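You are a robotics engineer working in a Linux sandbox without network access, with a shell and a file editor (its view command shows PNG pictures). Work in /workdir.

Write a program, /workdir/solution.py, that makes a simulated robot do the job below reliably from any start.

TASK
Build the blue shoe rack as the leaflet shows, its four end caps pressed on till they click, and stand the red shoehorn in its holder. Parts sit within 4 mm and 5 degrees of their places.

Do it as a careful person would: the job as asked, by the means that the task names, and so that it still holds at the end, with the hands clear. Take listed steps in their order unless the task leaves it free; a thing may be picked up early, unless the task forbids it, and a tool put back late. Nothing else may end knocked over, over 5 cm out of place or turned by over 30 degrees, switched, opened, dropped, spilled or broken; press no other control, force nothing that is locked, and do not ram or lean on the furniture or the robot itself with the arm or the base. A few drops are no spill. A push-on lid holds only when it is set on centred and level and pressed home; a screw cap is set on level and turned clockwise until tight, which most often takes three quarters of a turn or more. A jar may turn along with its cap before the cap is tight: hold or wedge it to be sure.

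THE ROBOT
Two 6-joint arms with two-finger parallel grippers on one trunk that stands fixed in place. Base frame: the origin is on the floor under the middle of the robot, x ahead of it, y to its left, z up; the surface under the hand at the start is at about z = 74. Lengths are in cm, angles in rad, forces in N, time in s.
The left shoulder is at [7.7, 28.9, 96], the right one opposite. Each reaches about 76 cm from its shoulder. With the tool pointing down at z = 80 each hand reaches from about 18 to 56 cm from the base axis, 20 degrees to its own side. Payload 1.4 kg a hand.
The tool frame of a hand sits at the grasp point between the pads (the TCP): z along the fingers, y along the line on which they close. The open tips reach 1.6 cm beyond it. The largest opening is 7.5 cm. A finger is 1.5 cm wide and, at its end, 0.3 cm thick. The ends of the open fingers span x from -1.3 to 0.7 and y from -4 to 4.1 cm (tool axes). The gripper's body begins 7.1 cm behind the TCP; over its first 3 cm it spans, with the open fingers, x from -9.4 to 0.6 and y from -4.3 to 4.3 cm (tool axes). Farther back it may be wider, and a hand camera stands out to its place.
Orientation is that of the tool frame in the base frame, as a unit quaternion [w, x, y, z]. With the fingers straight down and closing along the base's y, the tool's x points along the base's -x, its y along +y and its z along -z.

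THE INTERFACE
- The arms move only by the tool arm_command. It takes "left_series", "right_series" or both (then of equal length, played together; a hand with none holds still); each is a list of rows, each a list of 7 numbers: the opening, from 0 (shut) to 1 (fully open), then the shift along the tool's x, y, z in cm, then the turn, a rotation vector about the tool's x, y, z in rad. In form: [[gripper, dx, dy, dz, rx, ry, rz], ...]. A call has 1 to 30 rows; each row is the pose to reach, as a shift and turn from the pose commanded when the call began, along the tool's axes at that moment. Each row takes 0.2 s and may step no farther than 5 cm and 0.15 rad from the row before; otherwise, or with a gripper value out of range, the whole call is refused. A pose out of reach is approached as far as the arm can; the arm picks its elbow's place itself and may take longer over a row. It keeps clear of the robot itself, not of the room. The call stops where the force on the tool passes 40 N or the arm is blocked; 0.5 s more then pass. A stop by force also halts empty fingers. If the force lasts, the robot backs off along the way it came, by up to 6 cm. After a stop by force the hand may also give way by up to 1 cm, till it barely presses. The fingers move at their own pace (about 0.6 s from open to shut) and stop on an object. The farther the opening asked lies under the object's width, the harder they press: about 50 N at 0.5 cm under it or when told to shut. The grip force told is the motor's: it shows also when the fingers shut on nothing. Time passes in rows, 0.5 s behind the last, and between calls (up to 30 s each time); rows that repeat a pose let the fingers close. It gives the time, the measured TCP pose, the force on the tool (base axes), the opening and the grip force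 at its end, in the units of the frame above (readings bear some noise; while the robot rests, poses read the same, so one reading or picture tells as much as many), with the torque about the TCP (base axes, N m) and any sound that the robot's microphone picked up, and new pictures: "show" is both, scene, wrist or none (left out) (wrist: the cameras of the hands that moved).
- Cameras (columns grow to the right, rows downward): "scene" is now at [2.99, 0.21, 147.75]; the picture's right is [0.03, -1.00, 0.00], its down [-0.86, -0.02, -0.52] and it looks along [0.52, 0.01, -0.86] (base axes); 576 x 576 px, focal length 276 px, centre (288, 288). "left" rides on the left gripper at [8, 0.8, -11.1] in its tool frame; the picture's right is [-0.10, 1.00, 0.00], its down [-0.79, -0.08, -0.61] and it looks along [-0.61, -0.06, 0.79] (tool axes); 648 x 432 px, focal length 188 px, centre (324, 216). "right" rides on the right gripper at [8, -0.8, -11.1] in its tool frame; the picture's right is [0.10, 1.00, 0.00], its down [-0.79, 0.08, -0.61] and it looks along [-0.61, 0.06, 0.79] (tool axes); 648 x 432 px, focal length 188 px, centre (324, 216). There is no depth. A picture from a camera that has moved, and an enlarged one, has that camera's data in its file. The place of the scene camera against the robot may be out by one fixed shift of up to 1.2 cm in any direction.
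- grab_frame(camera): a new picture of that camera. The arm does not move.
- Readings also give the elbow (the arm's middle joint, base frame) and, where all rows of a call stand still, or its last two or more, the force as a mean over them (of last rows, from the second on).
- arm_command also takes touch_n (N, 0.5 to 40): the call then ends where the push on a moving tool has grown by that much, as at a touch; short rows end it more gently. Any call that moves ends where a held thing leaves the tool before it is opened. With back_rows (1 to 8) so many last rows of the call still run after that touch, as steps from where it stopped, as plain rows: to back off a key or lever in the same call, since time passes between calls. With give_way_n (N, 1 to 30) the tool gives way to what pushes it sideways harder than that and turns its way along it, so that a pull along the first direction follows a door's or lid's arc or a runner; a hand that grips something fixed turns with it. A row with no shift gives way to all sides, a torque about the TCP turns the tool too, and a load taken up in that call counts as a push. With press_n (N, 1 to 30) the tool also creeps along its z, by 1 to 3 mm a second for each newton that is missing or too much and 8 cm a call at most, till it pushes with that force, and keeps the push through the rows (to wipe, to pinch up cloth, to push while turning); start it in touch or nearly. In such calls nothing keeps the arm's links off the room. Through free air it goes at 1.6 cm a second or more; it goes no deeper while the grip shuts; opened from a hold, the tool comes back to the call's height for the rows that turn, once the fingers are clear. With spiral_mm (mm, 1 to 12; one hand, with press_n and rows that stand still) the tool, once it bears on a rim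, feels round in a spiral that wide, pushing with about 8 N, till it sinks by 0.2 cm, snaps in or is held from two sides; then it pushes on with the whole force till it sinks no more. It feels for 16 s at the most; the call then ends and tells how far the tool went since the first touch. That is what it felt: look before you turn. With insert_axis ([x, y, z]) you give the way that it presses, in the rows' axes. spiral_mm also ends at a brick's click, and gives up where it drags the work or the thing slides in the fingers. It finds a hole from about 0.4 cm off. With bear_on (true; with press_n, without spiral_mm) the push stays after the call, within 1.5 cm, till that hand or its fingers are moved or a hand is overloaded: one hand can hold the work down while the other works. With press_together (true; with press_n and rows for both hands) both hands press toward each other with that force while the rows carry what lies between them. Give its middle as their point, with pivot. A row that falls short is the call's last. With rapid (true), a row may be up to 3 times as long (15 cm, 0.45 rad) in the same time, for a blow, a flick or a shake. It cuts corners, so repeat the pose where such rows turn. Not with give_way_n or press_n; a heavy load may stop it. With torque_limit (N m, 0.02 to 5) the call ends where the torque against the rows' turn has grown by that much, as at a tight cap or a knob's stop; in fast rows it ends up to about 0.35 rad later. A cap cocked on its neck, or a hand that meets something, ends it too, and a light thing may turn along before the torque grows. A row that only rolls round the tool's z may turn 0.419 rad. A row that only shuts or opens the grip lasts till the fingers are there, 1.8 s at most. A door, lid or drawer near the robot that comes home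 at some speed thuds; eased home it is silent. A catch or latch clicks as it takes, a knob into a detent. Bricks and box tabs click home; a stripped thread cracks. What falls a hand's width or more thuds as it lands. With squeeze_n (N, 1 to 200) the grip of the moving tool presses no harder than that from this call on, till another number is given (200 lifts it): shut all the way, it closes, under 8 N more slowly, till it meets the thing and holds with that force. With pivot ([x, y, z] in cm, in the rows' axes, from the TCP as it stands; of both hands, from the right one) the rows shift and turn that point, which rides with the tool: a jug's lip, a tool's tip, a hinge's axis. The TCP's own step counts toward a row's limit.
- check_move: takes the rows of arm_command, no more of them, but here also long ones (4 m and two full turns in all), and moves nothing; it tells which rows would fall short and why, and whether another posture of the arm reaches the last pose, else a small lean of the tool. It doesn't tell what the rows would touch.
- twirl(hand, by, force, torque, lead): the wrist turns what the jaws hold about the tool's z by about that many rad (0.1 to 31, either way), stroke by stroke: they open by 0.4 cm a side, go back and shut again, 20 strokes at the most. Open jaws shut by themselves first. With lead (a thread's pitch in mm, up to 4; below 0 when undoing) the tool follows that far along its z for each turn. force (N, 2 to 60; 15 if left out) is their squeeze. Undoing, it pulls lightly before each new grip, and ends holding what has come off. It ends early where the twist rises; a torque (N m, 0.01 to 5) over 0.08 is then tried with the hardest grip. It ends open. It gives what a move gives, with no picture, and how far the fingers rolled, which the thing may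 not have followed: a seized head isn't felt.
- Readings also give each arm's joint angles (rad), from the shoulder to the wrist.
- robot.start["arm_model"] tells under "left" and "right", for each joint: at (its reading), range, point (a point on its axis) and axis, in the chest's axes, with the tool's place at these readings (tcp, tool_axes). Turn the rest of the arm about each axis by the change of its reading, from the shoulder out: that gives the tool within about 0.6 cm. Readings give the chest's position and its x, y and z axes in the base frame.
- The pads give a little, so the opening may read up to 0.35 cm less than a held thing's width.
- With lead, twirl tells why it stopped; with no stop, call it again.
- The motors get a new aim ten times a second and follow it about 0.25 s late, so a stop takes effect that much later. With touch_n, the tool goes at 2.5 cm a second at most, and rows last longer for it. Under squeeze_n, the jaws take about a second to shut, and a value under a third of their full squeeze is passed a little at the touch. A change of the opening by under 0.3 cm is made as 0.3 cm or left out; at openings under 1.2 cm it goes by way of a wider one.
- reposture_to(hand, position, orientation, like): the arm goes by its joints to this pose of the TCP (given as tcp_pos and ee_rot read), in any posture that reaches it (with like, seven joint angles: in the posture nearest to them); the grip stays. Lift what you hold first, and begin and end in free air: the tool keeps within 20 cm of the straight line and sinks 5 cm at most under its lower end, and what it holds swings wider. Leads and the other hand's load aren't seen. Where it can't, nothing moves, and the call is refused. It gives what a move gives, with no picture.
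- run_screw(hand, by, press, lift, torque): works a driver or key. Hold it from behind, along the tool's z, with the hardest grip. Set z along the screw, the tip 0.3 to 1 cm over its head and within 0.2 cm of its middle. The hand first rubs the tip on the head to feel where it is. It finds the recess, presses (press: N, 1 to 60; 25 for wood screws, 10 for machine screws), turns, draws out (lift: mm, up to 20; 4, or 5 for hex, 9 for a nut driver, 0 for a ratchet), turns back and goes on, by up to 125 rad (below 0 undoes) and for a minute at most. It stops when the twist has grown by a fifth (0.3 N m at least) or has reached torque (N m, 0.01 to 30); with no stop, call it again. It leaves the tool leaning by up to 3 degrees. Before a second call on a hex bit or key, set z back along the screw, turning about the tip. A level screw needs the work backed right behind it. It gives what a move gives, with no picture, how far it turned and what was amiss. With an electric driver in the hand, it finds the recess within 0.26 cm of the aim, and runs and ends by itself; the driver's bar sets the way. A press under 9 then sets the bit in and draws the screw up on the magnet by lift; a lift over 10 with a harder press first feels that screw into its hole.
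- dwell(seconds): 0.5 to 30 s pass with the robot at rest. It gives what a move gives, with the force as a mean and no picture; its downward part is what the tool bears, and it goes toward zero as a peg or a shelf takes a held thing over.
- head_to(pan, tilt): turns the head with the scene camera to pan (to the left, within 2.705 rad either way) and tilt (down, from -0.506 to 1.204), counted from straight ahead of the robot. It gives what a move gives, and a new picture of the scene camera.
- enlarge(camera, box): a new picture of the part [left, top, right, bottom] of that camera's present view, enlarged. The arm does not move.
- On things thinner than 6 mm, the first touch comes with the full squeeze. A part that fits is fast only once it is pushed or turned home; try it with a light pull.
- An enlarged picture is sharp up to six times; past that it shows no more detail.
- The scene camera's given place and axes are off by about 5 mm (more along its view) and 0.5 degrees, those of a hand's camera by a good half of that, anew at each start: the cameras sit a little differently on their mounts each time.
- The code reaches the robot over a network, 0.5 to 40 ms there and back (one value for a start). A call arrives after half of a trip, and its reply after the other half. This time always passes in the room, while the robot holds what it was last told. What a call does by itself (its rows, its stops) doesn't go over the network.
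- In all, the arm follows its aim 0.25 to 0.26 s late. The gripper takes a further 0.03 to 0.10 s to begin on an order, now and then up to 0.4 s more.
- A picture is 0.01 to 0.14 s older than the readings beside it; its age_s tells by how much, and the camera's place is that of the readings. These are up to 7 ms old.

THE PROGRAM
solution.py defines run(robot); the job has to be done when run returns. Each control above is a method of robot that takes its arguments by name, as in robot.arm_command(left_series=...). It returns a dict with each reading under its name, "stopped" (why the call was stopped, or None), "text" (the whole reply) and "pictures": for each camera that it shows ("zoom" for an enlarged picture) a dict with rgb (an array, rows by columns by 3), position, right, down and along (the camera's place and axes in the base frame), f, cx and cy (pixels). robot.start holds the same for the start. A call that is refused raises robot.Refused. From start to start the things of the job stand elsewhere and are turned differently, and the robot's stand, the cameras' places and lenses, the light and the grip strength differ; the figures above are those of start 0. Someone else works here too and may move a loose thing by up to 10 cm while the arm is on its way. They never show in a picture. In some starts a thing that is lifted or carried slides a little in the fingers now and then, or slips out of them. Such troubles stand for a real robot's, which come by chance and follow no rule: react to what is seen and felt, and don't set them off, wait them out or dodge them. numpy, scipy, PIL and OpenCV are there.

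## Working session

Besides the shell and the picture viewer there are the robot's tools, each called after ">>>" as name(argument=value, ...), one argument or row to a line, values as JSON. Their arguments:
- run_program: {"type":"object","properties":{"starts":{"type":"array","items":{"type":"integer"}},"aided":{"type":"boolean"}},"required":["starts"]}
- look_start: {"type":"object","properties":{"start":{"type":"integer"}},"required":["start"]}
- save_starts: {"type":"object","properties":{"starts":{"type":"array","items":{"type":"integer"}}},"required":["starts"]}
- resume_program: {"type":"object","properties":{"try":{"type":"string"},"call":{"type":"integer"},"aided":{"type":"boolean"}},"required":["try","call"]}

Start 0 reads:
t: 0.0
left_tcp_pos: [32.21, 9.43, 97.43]
left_ee_rot: [0.005, 0.004, 1.0, 0.0]
left_contact_force: [0.1, 0.5, 0.2]
left_torque: [-0.02, 0.02, -0.03]
left_gripper_width: 7.5
left_grasp_force: 0.0
left_joint angles: [0.595, 0.367, 0.0, 1.41, 1.356, 1.578, 0.585]
left_elbow: [15.48, 23.6, 120.59]
right_tcp_pos: [25.75, -9.05, 102.98]
right_ee_rot: [0.002, -0.005, 1.0, 0.006]
right_contact_force: [-0.1, -0.5, 0.7]
right_torque: [0.01, -0.01, 0.0]
right_gripper_width: 7.5
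right_grasp_force: 0.1
right_joint angles: [0.712, 0.192, 0.0, 1.415, 1.524, 1.564, 0.702]
right_elbow: [11.32, -25.4, 121.9]
chest position: [0.01, 0.02, 95.99]
chest axes: [[1.0, 0.0, 0.0], [0.0, 1.0, 0.0], [0.0, 0.0, 1.0]]
head pan, tilt: [0.028, 1.028]
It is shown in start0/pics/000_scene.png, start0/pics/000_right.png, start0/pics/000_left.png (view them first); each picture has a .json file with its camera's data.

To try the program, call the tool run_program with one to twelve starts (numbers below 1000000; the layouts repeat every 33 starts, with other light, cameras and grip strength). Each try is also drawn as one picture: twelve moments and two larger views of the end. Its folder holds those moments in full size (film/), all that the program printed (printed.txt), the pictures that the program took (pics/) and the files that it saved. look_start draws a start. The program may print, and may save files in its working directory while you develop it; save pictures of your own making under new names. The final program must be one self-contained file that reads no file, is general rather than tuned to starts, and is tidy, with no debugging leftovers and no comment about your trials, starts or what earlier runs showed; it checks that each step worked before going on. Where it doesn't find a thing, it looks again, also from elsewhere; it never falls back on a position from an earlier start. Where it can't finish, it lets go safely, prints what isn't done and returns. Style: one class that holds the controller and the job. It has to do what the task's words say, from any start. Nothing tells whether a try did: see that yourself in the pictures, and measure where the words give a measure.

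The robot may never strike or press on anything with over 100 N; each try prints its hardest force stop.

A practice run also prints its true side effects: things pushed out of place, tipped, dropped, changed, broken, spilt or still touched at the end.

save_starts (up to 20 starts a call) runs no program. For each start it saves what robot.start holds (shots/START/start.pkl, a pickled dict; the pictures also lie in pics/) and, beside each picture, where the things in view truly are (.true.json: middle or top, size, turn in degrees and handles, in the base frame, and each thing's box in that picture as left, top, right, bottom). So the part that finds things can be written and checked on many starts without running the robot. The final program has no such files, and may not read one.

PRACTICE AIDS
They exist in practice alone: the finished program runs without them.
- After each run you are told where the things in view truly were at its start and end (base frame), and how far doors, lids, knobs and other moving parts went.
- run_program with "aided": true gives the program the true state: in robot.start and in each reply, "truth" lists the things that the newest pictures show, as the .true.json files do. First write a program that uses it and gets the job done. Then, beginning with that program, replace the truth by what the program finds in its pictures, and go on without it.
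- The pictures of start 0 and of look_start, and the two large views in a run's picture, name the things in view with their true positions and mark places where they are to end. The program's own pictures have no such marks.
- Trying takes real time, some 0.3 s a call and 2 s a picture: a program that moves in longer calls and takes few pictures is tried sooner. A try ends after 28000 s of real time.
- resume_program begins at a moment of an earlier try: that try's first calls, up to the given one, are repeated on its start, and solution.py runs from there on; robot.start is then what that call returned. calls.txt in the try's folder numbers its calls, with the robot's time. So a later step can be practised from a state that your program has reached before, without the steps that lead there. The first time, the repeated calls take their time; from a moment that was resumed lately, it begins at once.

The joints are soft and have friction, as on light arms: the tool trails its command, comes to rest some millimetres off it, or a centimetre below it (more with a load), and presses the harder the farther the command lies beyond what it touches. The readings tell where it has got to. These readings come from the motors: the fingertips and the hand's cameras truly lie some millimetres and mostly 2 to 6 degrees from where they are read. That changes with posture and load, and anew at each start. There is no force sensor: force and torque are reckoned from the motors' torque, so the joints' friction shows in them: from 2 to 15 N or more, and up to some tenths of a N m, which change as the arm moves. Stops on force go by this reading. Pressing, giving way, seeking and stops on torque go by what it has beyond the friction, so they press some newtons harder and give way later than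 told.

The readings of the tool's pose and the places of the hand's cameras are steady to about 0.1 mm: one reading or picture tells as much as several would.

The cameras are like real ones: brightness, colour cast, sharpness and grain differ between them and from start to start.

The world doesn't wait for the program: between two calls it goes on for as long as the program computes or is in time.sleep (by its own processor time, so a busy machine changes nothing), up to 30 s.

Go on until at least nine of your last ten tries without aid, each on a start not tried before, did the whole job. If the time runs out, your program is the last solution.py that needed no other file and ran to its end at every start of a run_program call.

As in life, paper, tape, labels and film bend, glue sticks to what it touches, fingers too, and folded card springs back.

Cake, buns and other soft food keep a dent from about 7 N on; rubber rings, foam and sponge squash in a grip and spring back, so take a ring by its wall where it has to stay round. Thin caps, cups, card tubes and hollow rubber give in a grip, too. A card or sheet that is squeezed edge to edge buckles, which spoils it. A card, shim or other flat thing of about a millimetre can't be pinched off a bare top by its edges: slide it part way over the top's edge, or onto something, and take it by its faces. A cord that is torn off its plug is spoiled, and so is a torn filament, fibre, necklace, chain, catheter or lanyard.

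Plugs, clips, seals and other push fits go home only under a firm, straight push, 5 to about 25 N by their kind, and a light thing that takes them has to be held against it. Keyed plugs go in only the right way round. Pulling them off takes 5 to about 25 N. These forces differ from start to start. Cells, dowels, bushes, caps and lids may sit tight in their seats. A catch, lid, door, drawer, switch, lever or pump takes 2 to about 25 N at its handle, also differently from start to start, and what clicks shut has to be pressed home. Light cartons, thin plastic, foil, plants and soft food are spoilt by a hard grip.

```bash
cd /workdir; ls -laR . | head -50; cat start0/pics/*.json; nproc; free -g; python3 -V; pip list 2>/dev/null
```

```text
.:
total 16
drwxr-xr-x  4 agent agent 4096 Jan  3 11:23 .
drwxr-xr-x 22 root  root  4096 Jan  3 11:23 ..
drwxr-xr-x  2 agent agent 4096 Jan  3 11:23 pics
drwxr-xr-x  3 agent agent 4096 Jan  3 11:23 start0

./pics:
total 8
drwxr-xr-x 2 agent agent 4096 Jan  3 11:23 .
drwxr-xr-x 4 agent agent 4096 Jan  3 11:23 ..

./start0:
total 12
drwxr-xr-x 3 agent agent 4096 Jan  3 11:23 .
drwxr-xr-x 4 agent agent 4096 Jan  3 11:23 ..
drwxr-xr-x 2 agent agent 4096 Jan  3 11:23 pics

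./start0/pics:
total 1276
drwxr-xr-x 2 agent agent   4096 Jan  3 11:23 .
drwxr-xr-x 3 agent agent   4096 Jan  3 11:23 ..
-rw-r--r-- 1 agent agent    196 Jan  1  1970 000_left.json
-rw-r--r-- 1 agent agent 390921 Jan  1  1970 000_left.png
-rw-r--r-- 1 agent agent    194 Jan  1  1970 000_right.json
-rw-r--r-- 1 agent agent 428303 Jan  1  1970 000_right.png
-rw-r--r-- 1 agent agent    193 Jan  1  1970 000_scene.json
-rw-r--r-- 1 agent agent 458927 Jan  1  1970 000_scene.png
{"position": [24.11, 10.31, 108.62], "right": [0.1054, 0.9945, 0.0006], "down": [0.7796, -0.0831, 0.6207], "along": [0.6174, -0.065, -0.7841], "f": 188.3, "cx": 324.0, "cy": 216.0, "age_s": 0.124}{"position": [17.66, -10.04, 114.04], "right": [-0.1092, 0.994, 0.0112], "down": [0.784, 0.0792, 0.6157], "along": [0.6111, 0.076, -0.7879], "f": 188.3, "cx": 324.0, "cy": 216.0, "age_s": 0.119}{"position": [2.99, 0.21, 147.75], "right": [0.0281, -0.9996, 0.0], "down": [-0.8559, -0.024, -0.5165], "along": [0.5163, 0.0145, -0.8563], "f": 276.3, "cx": 288.0, "cy": 288.0, "age_s": 0.106}2
               total        used        free      shared  buff/cache   available
Mem:               3           0           3           0           0           3
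Swap:              0           0           0
Python 3.13.15
```

View /workdir/start0/pics/000_scene.png

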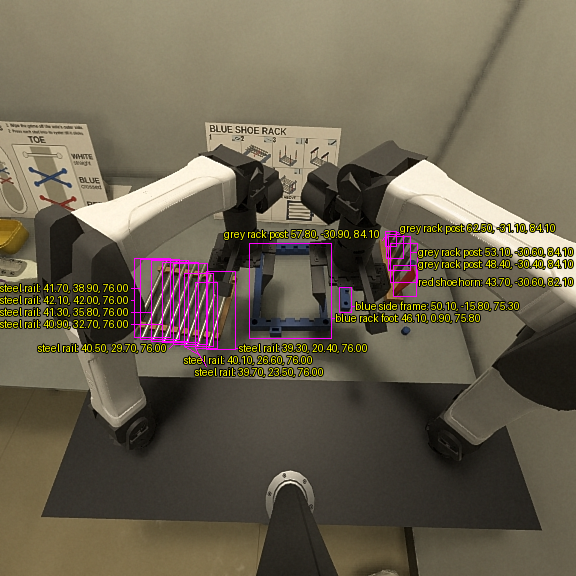

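View /workdir/start0/pics/000_right.png

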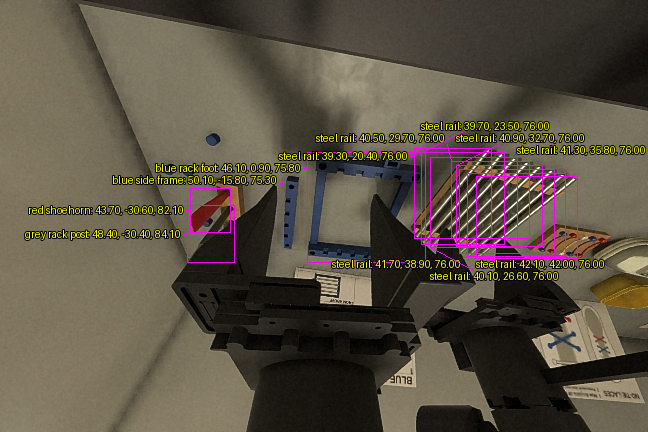

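View /workdir/start0/pics/000_left.png

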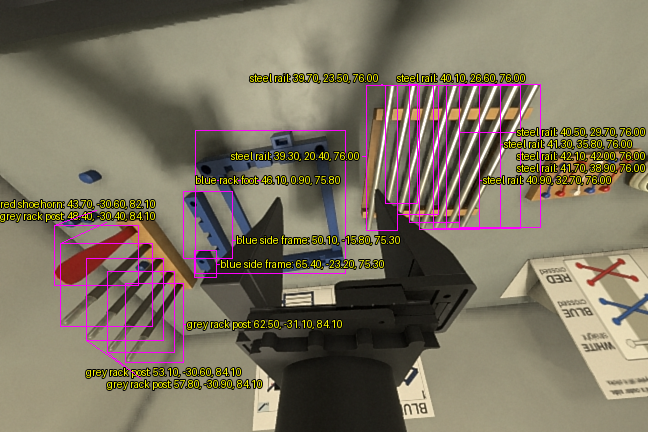

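>>> save_starts(
  starts=[0,1,2,3,4,5,6,7,8,9,10,11,12,13,14,15,16,17,18,19],
)

```text
shots/0: start.pkl, pics/000_scene.true.json, pics/000_right.true.json, pics/000_left.true.json
shots/1: start.pkl, pics/000_scene.true.json, pics/000_right.true.json, pics/000_left.true.json
shots/2: start.pkl, pics/000_scene.true.json, pics/000_right.true.json, pics/000_left.true.json
shots/3: start.pkl, pics/000_scene.true.json, pics/000_right.true.json, pics/000_left.true.json
shots/4: start.pkl, pics/000_scene.true.json, pics/000_right.true.json, pics/000_left.true.json
shots/5: start.pkl, pics/000_scene.true.json, pics/000_right.true.json, pics/000_left.true.json
shots/6: start.pkl, pics/000_scene.true.json, pics/000_right.true.json, pics/000_left.true.json
shots/7: start.pkl, pics/000_scene.true.json, pics/000_right.true.json, pics/000_left.true.json
shots/8: start.pkl, pics/000_scene.true.json, pics/000_right.true.json, pics/000_left.true.json
shots/9: start.pkl, pics/000_scene.true.json, pics/000_right.true.json, pics/000_left.true.json
shots/10: start.pkl, pics/000_scene.true.json, pics/000_right.true.json, pics/000_left.true.json
shots/11: start.pkl, pics/000_scene.true.json, pics/000_right.true.json, pics/000_left.true.json
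shots/12: start.pkl, pics/000_scene.true.json, pics/000_right.true.json, pics/000_left.true.json
shots/13: start.pkl, pics/000_scene.true.json, pics/000_right.true.json, pics/000_left.true.json
shots/14: start.pkl, pics/000_scene.true.json, pics/000_right.true.json, pics/000_left.true.json
shots/15: start.pkl, pics/000_scene.true.json, pics/000_right.true.json, pics/000_left.true.json
shots/16: start.pkl, pics/000_scene.true.json, pics/000_right.true.json, pics/000_left.true.json
shots/17: start.pkl, pics/000_scene.true.json, pics/000_right.true.json, pics/000_left.true.json
shots/18: start.pkl, pics/000_scene.true.json, pics/000_right.true.json, pics/000_left.true.json
shots/19: start.pkl, pics/000_scene.true.json, pics/000_right.true.json, pics/000_left.true.json
```

>>> look_start(
  start=1,
)

```text
t: 0.0
left_tcp_pos: [28.18, 42.7, 97.09]
left_ee_rot: [-0.004, -0.005, 1.0, 0.002]
left_contact_force: [0.8, 0.0, -0.6]
left_torque: [-0.02, 0.02, -0.01]
left_gripper_width: 7.51
left_grasp_force: 0.0
left_joint angles: [-0.445, 0.093, 0.0, 1.765, 1.29, 1.578, -0.433]
left_elbow: [10.01, 31.89, 122.3]
right_tcp_pos: [23.29, -49.0, 100.59]
right_ee_rot: [-0.003, 0.005, 1.0, -0.004]
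right_contact_force: [-0.3, -0.4, 0.3]
right_torque: [0.0, -0.01, 0.02]
right_gripper_width: 7.51
right_grasp_force: 0.1
right_joint angles: [-0.716, 0.065, 0.0, 1.656, 1.419, 1.58, -0.705]
right_elbow: [8.79, -32.39, 122.28]
chest position: [-0.0, -0.0, 96.01]
chest axes: [[1.0, 0.0, 0.0], [0.0, 1.0, 0.0], [0.0, 0.0, 1.0]]
head pan, tilt: [-0.058, 1.082]
pictures: runs/002_start1/pics/000_scene.png, runs/002_start1/pics/000_right.png, runs/002_start1/pics/000_left.png
```

```bash
cd /workdir; ls -R shots/0 runs; for f in shots/0/pics/*.true.json; do echo $f; python3 -c "
import json,sys
d=json.load(open('$f'))
for t in (d if isinstance(d,list) else d.items()): print(t)
"; done; python3 -c "
import pickle
d=pickle.load(open('shots/0/start.pkl','rb'))
for k,v in d.items():
    if k!='pictures': print(k,repr(v))
"; python3 -c "import cv2,scipy,numpy,PIL;print(cv2.__version__,scipy.__version__,numpy.__version__,PIL.__version__)"; python3 -c "import matplotlib"; python3 -c "import torch"; python3 -c "import sklearn"; which gcc g++
```

```text
runs:
002_start1

runs/002_start1:
pics

runs/002_start1/pics:
000_left.json
000_left.png
000_right.json
000_right.png
000_scene.json
000_scene.png

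shots/0:
pics
start.pkl

shots/0/pics:
000_left.json
000_left.png
000_left.true.json
000_right.json
000_right.png
000_right.true.json
000_scene.json
000_scene.png
000_scene.true.json
shots/0/pics/000_left.true.json
('time_s', 0.0)
('things', [{'name': 'blue rack foot', 'centre': [46.1, 0.9, 75.8], 'size': [31.5, 22.4, 3.6], 'yaw': -179.0, 'tilt': 0, 'foot_top_z': [74.0, 77.6], 'box': [195, 130, 345, 273]}, {'name': 'steel rail', 'centre': [42.1, 42.0, 76.0], 'size': [26.7, 1.3, 1.3], 'yaw': -7.0, 'tilt': 0, 'foot_top_z': [75.4, 76.7], 'box': [459, 84, 540, 227]}, {'name': 'steel rail', 'centre': [41.7, 38.9, 76.0], 'size': [26.7, 1.3, 1.3], 'yaw': -7.0, 'tilt': 0, 'foot_top_z': [75.4, 76.7], 'box': [446, 85, 520, 228]}, {'name': 'steel rail', 'centre': [41.3, 35.8, 76.0], 'size': [26.7, 1.3, 1.3], 'yaw': -7.0, 'tilt': 0, 'foot_top_z': [75.4, 76.7], 'box': [433, 85, 500, 228]}, {'name': 'steel rail', 'centre': [40.9, 32.7, 76.0], 'size': [26.7, 1.3, 1.3], 'yaw': -7.0, 'tilt': 0, 'foot_top_z': [75.4, 76.7], 'box': [419, 85, 479, 229]}, {'name': 'steel rail', 'centre': [40.5, 29.7, 76.0], 'size': [26.7, 1.3, 1.3], 'yaw': -7.0, 'tilt': 0, 'foot_top_z': [75.4, 76.7], 'box': [409, 85, 459, 222]}, {'name': 'steel rail', 'centre': [40.1, 26.6, 76.0], 'size': [26.7, 1.3, 1.3], 'yaw': -7.0, 'tilt': 0, 'foot_top_z': [75.4, 76.7], 'box': [397, 85, 438, 214]}, {'name': 'steel rail', 'centre': [39.7, 23.5, 76.0], 'size': [26.7, 1.3, 1.3], 'yaw': -7.0, 'tilt': 0, 'foot_top_z': [75.4, 76.7], 'box': [385, 85, 417, 203]}, {'name': 'steel rail', 'centre': [39.3, 20.4, 76.0], 'size': [26.7, 1.3, 1.3], 'yaw': -7.0, 'tilt': 0, 'foot_top_z': [75.4, 76.7], 'box': [366, 85, 397, 230]}, {'name': 'grey rack post', 'centre': [48.4, -30.4, 84.1], 'size': [1.6, 1.6, 19.1], 'yaw': -93.0, 'tilt': 0, 'foot_top_z':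 [74.6, 93.7], 'box': [60, 243, 152, 326]}, {'name': 'grey rack post', 'centre': [53.1, -30.6, 84.1], 'size': [1.6, 1.6, 19.1], 'yaw': -93.0, 'tilt': 0, 'foot_top_z': [74.6, 93.7], 'box': [86, 258, 163, 340]}, {'name': 'grey rack post', 'centre': [57.8, -30.9, 84.1], 'size': [1.6, 1.6, 19.1], 'yaw': -93.0, 'tilt': 0, 'foot_top_z': [74.6, 93.7], 'box': [107, 271, 174, 352]}, {'name': 'grey rack post', 'centre': [62.5, -31.1, 84.1], 'size': [1.6, 1.6, 19.1], 'yaw': -93.0, 'tilt': 0, 'foot_top_z': [74.6, 93.7], 'box': [125, 283, 183, 362]}, {'name': 'blue side frame', 'centre': [50.1, -15.8, 75.3], 'size': [2.6, 22.4, 2.6], 'yaw': -92.0, 'tilt': 0, 'foot_top_z': [74.0, 76.6], 'box': [183, 191, 232, 258]}, {'name': 'blue side frame', 'centre': [65.4, -23.2, 75.3], 'size': [2.6, 22.4, 2.6], 'yaw': -98.0, 'tilt': 0, 'foot_top_z': [74.0, 76.6], 'box': [194, 250, 216, 277]}, {'name': 'red shoehorn', 'centre': [43.7, -30.6, 82.1], 'size': [1.0, 3.9, 15.0], 'yaw': -93.0, 'tilt': 3, 'foot_top_z': [74.6, 89.6], 'box': [54, 225, 138, 285]}])
shots/0/pics/000_right.true.json
('time_s', 0.0)
('things', [{'name': 'blue rack foot', 'centre': [46.1, 0.9, 75.8], 'size': [31.5, 22.4, 3.6], 'yaw': -179.0, 'tilt': 0, 'foot_top_z': [74.0, 77.6], 'box': [307, 152, 425, 262]}, {'name': 'steel rail', 'centre': [42.1, 42.0, 76.0], 'size': [26.7, 1.3, 1.3], 'yaw': -7.0, 'tilt': 0, 'foot_top_z': [75.4, 76.7], 'box': [476, 176, 577, 258]}, {'name': 'steel rail', 'centre': [41.7, 38.9, 76.0], 'size': [26.7, 1.3, 1.3], 'yaw': -7.0, 'tilt': 0, 'foot_top_z': [75.4, 76.7], 'box': [467, 173, 565, 256]}, {'name': 'steel rail', 'centre': [41.3, 35.8, 76.0], 'size': [26.7, 1.3, 1.3], 'yaw': -7.0, 'tilt': 0, 'foot_top_z': [75.4, 76.7], 'box': [459, 169, 554, 253]}, {'name': 'steel rail', 'centre': [40.9, 32.7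, 76.0], 'size': [26.7, 1.3, 1.3], 'yaw': -7.0, 'tilt': 0, 'foot_top_z': [75.4, 76.7], 'box': [456, 165, 542, 246]}, {'name': 'steel rail', 'centre': [40.5, 29.7, 76.0], 'size': [26.7, 1.3, 1.3], 'yaw': -7.0, 'tilt': 0, 'foot_top_z': [75.4, 76.7], 'box': [451, 161, 529, 238]}, {'name': 'steel rail', 'centre': [40.1, 26.6, 76.0], 'size': [26.7, 1.3, 1.3], 'yaw': -7.0, 'tilt': 0, 'foot_top_z': [75.4, 76.7], 'box': [430, 157, 517, 247]}, {'name': 'steel rail', 'centre': [39.7, 23.5, 76.0], 'size': [26.7, 1.3, 1.3], 'yaw': -7.0, 'tilt': 0, 'foot_top_z': [75.4, 76.7], 'box': [421, 152, 504, 244]}, {'name': 'steel rail', 'centre': [39.3, 20.4, 76.0], 'size': [26.7, 1.3, 1.3], 'yaw': -7.0, 'tilt': 0, 'foot_top_z': [75.4, 76.7], 'box': [414, 148, 491, 238]}, {'name': 'grey rack post', 'centre': [48.4, -30.4, 84.1], 'size': [1.6, 1.6, 19.1], 'yaw': -93.0, 'tilt': 0, 'foot_top_z': [74.6, 93.7], 'box': [187, 205, 234, 262]}, {'name': 'grey rack post', 'centre': [53.1, -30.6, 84.1], 'size': [1.6, 1.6, 19.1], 'yaw': -93.0, 'tilt': 0, 'foot_top_z': [74.6, 93.7]}, {'name': 'grey rack post', 'centre': [57.8, -30.9, 84.1], 'size': [1.6, 1.6, 19.1], 'yaw': -93.0, 'tilt': 0, 'foot_top_z': [74.6, 93.7]}, {'name': 'grey rack post', 'centre': [62.5, -31.1, 84.1], 'size': [1.6, 1.6, 19.1], 'yaw': -93.0, 'tilt': 0, 'foot_top_z': [74.6, 93.7]}, {'name': 'blue side frame', 'centre': [50.1, -15.8, 75.3], 'size': [2.6, 22.4, 2.6], 'yaw': -92.0, 'tilt': 0, 'foot_top_z': [74.0, 76.6], 'box': [283, 175, 299, 249]}, {'name': 'blue side frame', 'centre': [65.4, -23.2, 75.3], 'size': [2.6, 22.4, 2.6], 'yaw': -98.0, 'tilt': 0, 'foot_top_z': [74.0, 76.6]}, {'name': 'red shoehorn', 'centre': [43.7, -30.6, 82.1], 'size': [1.0, 3.9, 15.0], 'yaw': -93.0, 'tilt': 3, 'foot_top_z': [74.6, 89.6], 'box': [190, 188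, 230, 232]}])
shots/0/pics/000_scene.true.json
('time_s', 0.0)
('things', [{'name': 'blue rack foot', 'centre': [46.1, 0.9, 75.8], 'size': [31.5, 22.4, 3.6], 'yaw': -179.0, 'tilt': 0, 'foot_top_z': [74.0, 77.6], 'box': [249, 243, 331, 338]}, {'name': 'steel rail', 'centre': [42.1, 42.0, 76.0], 'size': [26.7, 1.3, 1.3], 'yaw': -7.0, 'tilt': 0, 'foot_top_z': [75.4, 76.7], 'box': [134, 258, 170, 337]}, {'name': 'steel rail', 'centre': [41.7, 38.9, 76.0], 'size': [26.7, 1.3, 1.3], 'yaw': -7.0, 'tilt': 0, 'foot_top_z': [75.4, 76.7], 'box': [140, 259, 179, 339]}, {'name': 'steel rail', 'centre': [41.3, 35.8, 76.0], 'size': [26.7, 1.3, 1.3], 'yaw': -7.0, 'tilt': 0, 'foot_top_z': [75.4, 76.7], 'box': [151, 260, 188, 341]}, {'name': 'steel rail', 'centre': [40.9, 32.7, 76.0], 'size': [26.7, 1.3, 1.3], 'yaw': -7.0, 'tilt': 0, 'foot_top_z': [75.4, 76.7], 'box': [162, 262, 198, 342]}, {'name': 'steel rail', 'centre': [40.5, 29.7, 76.0], 'size': [26.7, 1.3, 1.3], 'yaw': -7.0, 'tilt': 0, 'foot_top_z': [75.4, 76.7], 'box': [173, 263, 207, 344]}, {'name': 'steel rail', 'centre': [40.1, 26.6, 76.0], 'size': [26.7, 1.3, 1.3], 'yaw': -7.0, 'tilt': 0, 'foot_top_z': [75.4, 76.7], 'box': [184, 273, 213, 346]}, {'name': 'steel rail', 'centre': [39.7, 23.5, 76.0], 'size': [26.7, 1.3, 1.3], 'yaw': -7.0, 'tilt': 0, 'foot_top_z': [75.4, 76.7], 'box': [195, 282, 217, 348]}, {'name': 'steel rail', 'centre': [39.3, 20.4, 76.0], 'size': [26.7, 1.3, 1.3], 'yaw': -7.0, 'tilt': 0, 'foot_top_z': [75.4, 76.7], 'box': [206, 271, 235, 349]}, {'name': 'grey rack post', 'centre': [48.4, -30.4, 84.1], 'size': [1.6, 1.6, 19.1], 'yaw': -93.0, 'tilt': 0, 'foot_top_z': [74.6, 93.7], 'box': [390, 243, 417, 282]}, {'name': 'grey rack post', 'centre': [53.1, -30.6, 84.1], 'size': [1.6, 1.6, 19.1], 'yaw': -93.0, 'tilt':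 0, 'foot_top_z': [74.6, 93.7], 'box': [388, 236, 410, 270]}, {'name': 'grey rack post', 'centre': [57.8, -30.9, 84.1], 'size': [1.6, 1.6, 19.1], 'yaw': -93.0, 'tilt': 0, 'foot_top_z': [74.6, 93.7], 'box': [386, 234, 403, 258]}, {'name': 'grey rack post', 'centre': [62.5, -31.1, 84.1], 'size': [1.6, 1.6, 19.1], 'yaw': -93.0, 'tilt': 0, 'foot_top_z': [74.6, 93.7], 'box': [385, 231, 396, 246]}, {'name': 'blue side frame', 'centre': [50.1, -15.8, 75.3], 'size': [2.6, 22.4, 2.6], 'yaw': -92.0, 'tilt': 0, 'foot_top_z': [74.0, 76.6], 'box': [339, 287, 351, 312]}, {'name': 'blue side frame', 'centre': [65.4, -23.2, 75.3], 'size': [2.6, 22.4, 2.6], 'yaw': -98.0, 'tilt': 0, 'foot_top_z': [74.0, 76.6]}, {'name': 'red shoehorn', 'centre': [43.7, -30.6, 82.1], 'size': [1.0, 3.9, 15.0], 'yaw': -93.0, 'tilt': 3, 'foot_top_z': [74.6, 89.6], 'box': [393, 265, 416, 296]}])
stopped None
text 't: 0.0\nleft_tcp_pos: [32.21, 9.43, 97.43]\nleft_ee_rot: [0.005, 0.004, 1.0, 0.0]\nleft_contact_force: [0.1, 0.5, 0.2]\nleft_torque: [-0.02, 0.02, -0.03]\nleft_gripper_width: 7.5\nleft_grasp_force: 0.0\nleft_joint angles: [0.595, 0.367, 0.0, 1.41, 1.356, 1.578, 0.585]\nleft_elbow: [15.48, 23.6, 120.59]\nright_tcp_pos: [25.75, -9.05, 102.98]\nright_ee_rot: [0.002, -0.005, 1.0, 0.006]\nright_contact_force: [-0.1, -0.5, 0.7]\nright_torque: [0.01, -0.01, 0.0]\nright_gripper_width: 7.5\nright_grasp_force: 0.1\nright_joint angles: [0.712, 0.192, 0.0, 1.415, 1.524, 1.564, 0.702]\nright_elbow: [11.32, -25.4, 121.9]\nchest position: [0.01, 0.02, 95.99]\nchest axes: [[1.0, 0.0, 0.0], [0.0, 1.0, 0.0], [0.0, 0.0, 1.0]]\nhead pan, tilt: [0.028, 1.028]'
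t 0.0
left_tcp_pos [32.21, 9.43, 97.43]
left_ee_rot [0.005, 0.004, 1.0, 0.0]
left_contact_force [0.1, 0.5, 0.2]
left_torque [-0.02, 0.02, -0.03]
left_gripper_width 7.5
left_grasp_force 0.0
left_joint angles [0.595, 0.367, 0.0, 1.41, 1.356, 1.578, 0.585]
left_elbow [15.48, 23.6, 120.59]
right_tcp_pos [25.75, -9.05, 102.98]
right_ee_rot [0.002, -0.005, 1.0, 0.006]
right_contact_force [-0.1, -0.5, 0.7]
right_torque [0.01, -0.01, 0.0]
right_gripper_width 7.5
right_grasp_force 0.1
right_joint angles [0.712, 0.192, 0.0, 1.415, 1.524, 1.564, 0.702]
right_elbow [11.32, -25.4, 121.9]
chest position [0.01, 0.02, 95.99]
chest axes [[1.0, 0.0, 0.0], [0.0, 1.0, 0.0], [0.0, 0.0, 1.0]]
head pan, tilt [0.028, 1.028]
arm_model {'left': {'at': [0.59481, 0.36669, 0.0, 1.41005, 1.35542, 1.57708, 0.58538], 'range': [[-2.58309, 3.01942], [-1.53589, 2.05949], [0.0, 0.0], [0.03491, 3.05433], [-1.53589, 1.53589], [0.03491, 3.10669], [-2.05949, 2.05949]], 'point': [[6.0, 30.0, -4.09], [7.66, 28.88, 0.0], [7.66, 28.88, 0.0], [15.5, 23.57, 24.64], [36.37, 9.44, 25.51], [39.7, 7.19, 18.14], [36.47, 9.41, 14.58]], 'axis': [[0.0, 0.0, -1.0], [0.5604, 0.8282, 0.0], [0.0, 0.0, 0.0], [0.5604, 0.8282, 0.0], [0.5604, 0.8282, 0.0], [0.8282, -0.5604, 0.0094], [-0.0113, 0.0001, 0.9999]], 'slides': [False, False, False, False, False, False, False], 'tcp': [32.22, 9.45, 1.43], 'tool_axes': [[-0.9999, 0.0094, -0.0113], [0.0094, 1.0, 0.0], [0.0113, -0.0001, -0.9999]]}, 'right': {'at': [0.71244, 0.19251, 0.0, 1.41494, 1.52402, 1.56434, 0.70197], 'range': [[-2.58309, 3.01942], [-1.53589, 2.05949], [0.0, 0.0], [0.03491, 3.05433], [-1.53589, 1.53589], [0.03491, 3.10669], [-2.05949, 2.05949]], 'point': [[6.0, -30.0, -4.09], [7.51, -28.69, 0.0], [7.51, -28.69, 0.0], [11.33, -25.39, 25.91], [30.03, -9.24, 31.01], [33.08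, -6.61, 23.65], [30.1, -9.15, 20.08]], 'axis': [[0.0, 0.0, 1.0], [-0.6537, 0.7568, 0.0], [0.0, 0.0, 0.0], [-0.6537, 0.7568, 0.0], [-0.6537, 0.7568, 0.0], [-0.7567, -0.6536, -0.0102], [0.0035, 0.0115, -0.9999]], 'slides': [False, False, False, False, False, False, False], 'tcp': [25.75, -9.05, 6.97], 'tool_axes': [[-0.9999, -0.0104, -0.0036], [-0.0105, 0.9999, 0.0115], [0.0035, 0.0115, -0.9999]]}}
4.12.0 1.16.1 2.3.5 12.3.0Traceback (most recent call last):
  File "<string>", line 1, in <module>
    import matplotlib
ModuleNotFoundError: No module named 'matplotlib'
Traceback (most recent call last):
  File "<string>", line 1, in <module>
    import torch
ModuleNotFoundError: No module named 'torch'
Traceback (most recent call last):
  File "<string>", line 1, in <module>
    import sklearn
ModuleNotFoundError: No module named 'sklearn'
which: no gcc in (/usr/local/sbin:/usr/local/bin:/usr/sbin:/usr/bin:/sbin:/bin)
which: no g++ in (/usr/local/sbin:/usr/local/bin:/usr/sbin:/usr/bin:/sbin:/bin)
```

View /workdir/runs/002_start1/pics/000_scene.png

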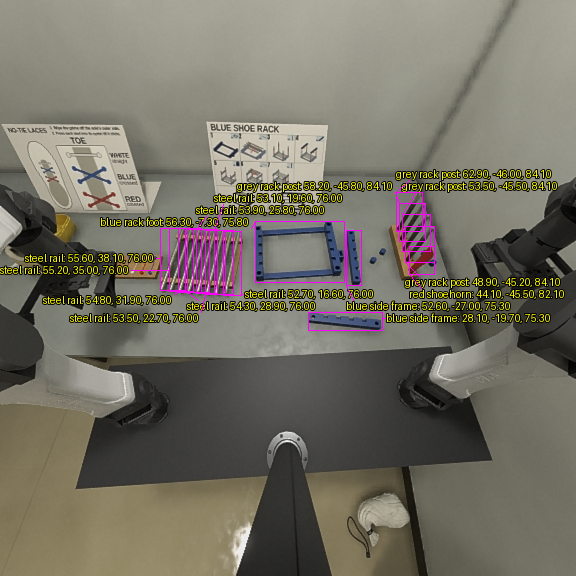

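```bash
cd /workdir; cat > solution.py <<'E'
def run(robot):
    for box in ([200,110,340,220],[200,115,275,190],[260,115,335,190],[230,150,305,225],[245,205,365,300],[340,180,450,290],[150,215,255,305],[290,280,400,350]):
        r=robot.enlarge(camera="scene", box=box)
        p=r["pictures"]["zoom"]
        print(r["text"], p["rgb"].shape, {k:v for k,v in p.items() if k!="rgb"})
    print(robot.start.keys(), dir(robot))
    print(robot.start.get("truth"))
E
```

```text
(no output)
```

>>> run_program(
  starts=[1],
  aided=true,
)

```text
start 1: the program ran to its end; ended at 0 s after 8 calls; force stops 0; side effects: none; picture: runs/003_start1/film.png
truly, at the start (base frame, cm): blue rack foot middle [56.3, -7.3, 75.8], turned -89.0 degrees; steel rail middle [55.6, 38.1, 76.0], turned -8.0 degrees; steel rail middle [55.2, 35.0, 76.0], turned -8.0 degrees; steel rail middle [54.8, 31.9, 76.0], turned -8.0 degrees; steel rail middle [54.3, 28.9, 76.0], turned -8.0 degrees; steel rail middle [53.9, 25.8, 76.0], turned -8.0 degrees; steel rail middle [53.5, 22.7, 76.0], turned -8.0 degrees; steel rail middle [53.1, 19.6, 76.0], turned -8.0 degrees; steel rail middle [52.7, 16.6, 76.0], turned -8.0 degrees; grey rack post middle [48.9, -45.2, 84.1], turned -93.0 degrees; grey rack post middle [53.5, -45.5, 84.1], turned -93.0 degrees; grey rack post middle [58.2, -45.8, 84.1], turned -93.0 degrees; grey rack post middle [62.9, -46.0, 84.1], turned -93.0 degrees; blue side frame middle [52.6, -27.0, 75.3], turned -94.0 degrees; blue side frame middle [28.1, -19.7, 75.3], turned -10.0 degrees; red shoehorn middle [44.1, -45.5, 82.1], turned -93.0 degrees
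truly, at the end (base frame, cm): blue rack foot middle [56.3, -7.3, 75.8], turned -89.0 degrees; steel rail middle [55.6, 38.1, 76.0], turned -8.0 degrees; steel rail middle [55.2, 35.0, 76.0], turned -8.0 degrees; steel rail middle [54.8, 31.9, 76.0], turned -8.0 degrees; steel rail middle [54.3, 28.9, 76.0], turned -8.0 degrees; steel rail middle [53.9, 25.8, 76.0], turned -8.0 degrees; steel rail middle [53.5, 22.7, 76.0], turned -8.0 degrees; steel rail middle [53.1, 19.6, 76.0], turned -8.0 degrees; steel rail middle [52.7, 16.6, 76.0], turned -8.0 degrees; grey rack post middle [48.9, -45.2, 84.1], turned -93.0 degrees; grey rack post middle [53.5, -45.5, 84.1], turned -93.0 degrees; grey rack post middle [58.2, -45.8, 84.1], turned -93.0 degrees; grey rack post middle [62.9, -46.0, 84.1], turned -93.0 degrees; blue side frame middle [52.6, -27.0, 75.3], turned -94.0 degrees; blue side frame middle [28.1, -19.7, 75.3], turned -10.0 degrees; red shoehorn middle [44.1, -45.5, 82.1], turned -93.0 degrees
__ge__', '__getattr__', '__getattribute__', '__getstate__', '__gt__', '__hash__', '__init__', '__init_subclass__', '__le__', '__lt__', '__module__', '__ne__', '__new__', '__reduce__', '__reduce_ex__', '__repr__', '__setattr__', '__sizeof__', '__static_attributes__', '__str__', '__subclasshook__', '__weakref__', '_answer', '_n', 'start']
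[{'name': 'blue rack foot', 'centre': [56.3, -7.3, 75.8], 'size': [31.5, 22.4, 3.6], 'yaw': -89.0, 'tilt': 0, 'foot_top_z': [74.0, 77.6]}, {'name': 'steel rail', 'centre': [55.6, 38.1, 76.0], 'size': [26.7, 1.3, 1.3], 'yaw': -8.0, 'tilt': 0, 'foot_top_z': [75.4, 76.7]}, {'name': 'steel rail', 'centre': [55.2, 35.0, 76.0], 'size': [26.7, 1.3, 1.3], 'yaw': -8.0, 'tilt': 0, 'foot_top_z': [75.4, 76.7]}, {'name': 'steel rail', 'centre': [54.8, 31.9, 76.0], 'size': [26.7, 1.3, 1.3], 'yaw': -8.0, 'tilt': 0, 'foot_top_z': [75.4, 76.7]}, {'name': 'steel rail', 'centre': [54.3, 28.9, 76.0], 'size': [26.7, 1.3, 1.3], 'yaw': -8.0, 'tilt': 0, 'foot_top_z': [75.4, 76.7]}, {'name': 'steel rail', 'centre': [53.9, 25.8, 76.0], 'size': [26.7, 1.3, 1.3], 'yaw': -8.0, 'tilt': 0, 'foot_top_z': [75.4, 76.7]}, {'name': 'steel rail', 'centre': [53.5, 22.7, 76.0], 'size': [26.7, 1.3, 1.3], 'yaw': -8.0, 'tilt': 0, 'foot_top_z': [75.4, 76.7]}, {'name': 'steel rail', 'centre': [53.1, 19.6, 76.0], 'size': [26.7, 1.3, 1.3], 'yaw': -8.0, 'tilt': 0, 'foot_top_z': [75.4, 76.7]}, {'name': 'steel rail', 'centre': [52.7, 16.6, 76.0], 'size': [26.7, 1.3, 1.3], 'yaw': -8.0, 'tilt': 0, 'foot_top_z': [75.4, 76.7]}, {'name': 'grey rack post', 'centre': [48.9, -45.2, 84.1], 'size': [1.6, 1.6, 19.1], 'yaw': -93.0, 'tilt': 0, 'foot_top_z': [74.6, 93.7]}, {'name': 'grey rack post', 'centre': [53.5, -45.5, 84.1], 'size': [1.6, 1.6, 19.1], 'yaw': -93.0, 'tilt': 0, 'foot_top_z': [74.6, 93.7]}, {'name': 'grey rack post', 'centre': [58.2, -45.8, 84.1], 'size': [1.6, 1.6, 19.1], 'yaw': -93.0, 'tilt': 0, 'foot_top_z': [74.6, 93.7]}, {'name': 'grey rack post', 'centre': [62.9, -46.0, 84.1], 'size': [1.6, 1.6, 19.1], 'yaw': -93.0, 'tilt': 0, 'foot_top_z': [74.6, 93.7]}, {'name': 'blue side frame', 'centre': [52.6, -27.0, 75.3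], 'size': [2.6, 22.4, 2.6], 'yaw': -94.0, 'tilt': 0, 'foot_top_z': [74.0, 76.6]}, {'name': 'blue side frame', 'centre': [28.1, -19.7, 75.3], 'size': [2.6, 22.4, 2.6], 'yaw': -10.0, 'tilt': 0, 'foot_top_z': [74.0, 76.6]}, {'name': 'red shoehorn', 'centre': [44.1, -45.5, 82.1], 'size': [1.0, 3.9, 15.0], 'yaw': -93.0, 'tilt': 3, 'foot_top_z': [74.6, 89.6]}]
```

```bash
cd /workdir; ls -R runs/003_start1; cat runs/003_start1/printed.txt | cut -c1-600 | head -40; cat runs/003_start1/calls.txt
```

```text
runs/003_start1:
calls.txt
film
film.png
pics
printed.txt
solution.py

runs/003_start1/film:
00_0s.png
01_0s.png
02_0s.png
03_0s.png
04_0s.png
05_0s.png
06_0s.png
07_0s.png
08_0s.png
09_0s.png
10_0s.png
11_0s.png

runs/003_start1/pics:
000_left.json
000_left.png
000_right.json
000_right.png
000_scene.json
000_scene.png
001_zoom.json
001_zoom.png
002_zoom.json
002_zoom.png
003_zoom.json
003_zoom.png
004_zoom.json
004_zoom.png
005_zoom.json
005_zoom.png
006_zoom.json
006_zoom.png
007_zoom.json
007_zoom.png
008_zoom.json
008_zoom.png
4.11 times; it has an f, cx and cy of its own (576, 576, 3) {'position': array([  2.56,  -0.41, 147.36]), 'right': array([-0.0579, -0.9983,  0.    ]), 'down': array([-0.8811,  0.0511, -0.4701]), 'along': array([ 0.4693, -0.0272, -0.8826]), 'f': 984.8, 'cx': 362.1, 'cy': 794.1, 'age_s': 0.021}
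7.68 times; it has an f, cx and cy of its own (576, 576, 3) {'position': array([  2.56,  -0.41, 147.36]), 'right': array([-0.0579, -0.9983,  0.    ]), 'down': array([-0.8811,  0.0511, -0.4701]), 'along': array([ 0.4693, -0.0272, -0.8826]), 'f': 1838.2, 'cx': 675.8, 'cy': 1328.6, 'age_s': 0.051}
7.68 times; it has an f, cx and cy of its own (576, 576, 3) {'position': array([  2.56,  -0.41, 147.36]), 'right': array([-0.0579, -0.9983,  0.    ]), 'down': array([-0.8811,  0.0511, -0.4701]), 'along': array([ 0.4693, -0.0272, -0.8826]), 'f': 1838.2, 'cx': 215.0, 'cy': 1328.6, 'age_s': 0.048}
7.68 times; it has an f, cx and cy of its own (576, 576, 3) {'position': array([  2.56,  -0.41, 147.36]), 'right': array([-0.0579, -0.9983,  0.    ]), 'down': array([-0.8811,  0.0511, -0.4701]), 'along': array([ 0.4693, -0.0272, -0.8826]), 'f': 1838.2, 'cx': 445.4, 'cy': 1059.8, 'age_s': 0.021}
4.80 times; it has an f, cx and cy of its own (576, 576, 3) {'position': array([  2.56,  -0.41, 147.36]), 'right': array([-0.0579, -0.9983,  0.    ]), 'down': array([-0.8811,  0.0511, -0.4701]), 'along': array([ 0.4693, -0.0272, -0.8826]), 'f': 1148.9, 'cx': 206.4, 'cy': 458.4, 'age_s': 0.051}
5.24 times; it has an f, cx and cy of its own (576, 576, 3) {'position': array([  2.56,  -0.41, 147.36]), 'right': array([-0.0579, -0.9983,  0.    ]), 'down': array([-0.8811,  0.0511, -0.4701]), 'along': array([ 0.4693, -0.0272, -0.8826]), 'f': 1253.3, 'cx': -272.3, 'cy': 565.5, 'age_s': 0.024}
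5.48 times; it has an f, cx and cy of its own (576, 576, 3) {'position': array([  2.56,  -0.41, 147.36]), 'right': array([-0.0579, -0.9983,  0.    ]), 'down': array([-0.8811,  0.0511, -0.4701]), 'along': array([ 0.4693, -0.0272, -0.8826]), 'f': 1313.0, 'cx': 757.0, 'cy': 441.6, 'age_s': 0.031}
5.24 times; it has an f, cx and cy of its own (576, 576, 3) {'position': array([  2.56,  -0.41, 147.36]), 'right': array([-0.0579, -0.9983,  0.    ]), 'down': array([-0.8811,  0.0511, -0.4701]), 'along': array([ 0.4693, -0.0272, -0.8826]), 'f': 1253.3, 'cx': -10.5, 'cy': 146.6, 'age_s': 0.028}
dict_keys(['stopped', 'text', 't', 'left_tcp_pos', 'left_ee_rot', 'left_contact_force', 'left_torque', 'left_gripper_width', 'left_grasp_force', 'left_joint angles', 'left_elbow', 'right_tcp_pos', 'right_ee_rot', 'right_contact_force', 'right_torque', 'right_gripper_width', 'right_grasp_force', 'right_joint angles', 'right_elbow', 'chest position', 'chest axes', 'head pan, tilt', 'truth', 'pictures', 'arm_model']) ['Refused', '__class__', '__copy__', '__deepcopy__', '__delattr__', '__dict__', '__dir__', '__doc__', '__eq__', '__firstlineno__', '__format__', '__ge__', '__getattr__', '__getattrib
[{'name': 'blue rack foot', 'centre': [56.3, -7.3, 75.8], 'size': [31.5, 22.4, 3.6], 'yaw': -89.0, 'tilt': 0, 'foot_top_z': [74.0, 77.6]}, {'name': 'steel rail', 'centre': [55.6, 38.1, 76.0], 'size': [26.7, 1.3, 1.3], 'yaw': -8.0, 'tilt': 0, 'foot_top_z': [75.4, 76.7]}, {'name': 'steel rail', 'centre': [55.2, 35.0, 76.0], 'size': [26.7, 1.3, 1.3], 'yaw': -8.0, 'tilt': 0, 'foot_top_z': [75.4, 76.7]}, {'name': 'steel rail', 'centre': [54.8, 31.9, 76.0], 'size': [26.7, 1.3, 1.3], 'yaw': -8.0, 'tilt': 0, 'foot_top_z': [75.4, 76.7]}, {'name': 'steel rail', 'centre': [54.3, 28.9, 76.0], 'size': [26.
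1 0.1 s enlarge
2 0.1 s enlarge
3 0.1 s enlarge
4 0.2 s enlarge
5 0.2 s enlarge
6 0.2 s enlarge
7 0.3 s enlarge
8 0.3 s enlarge
```

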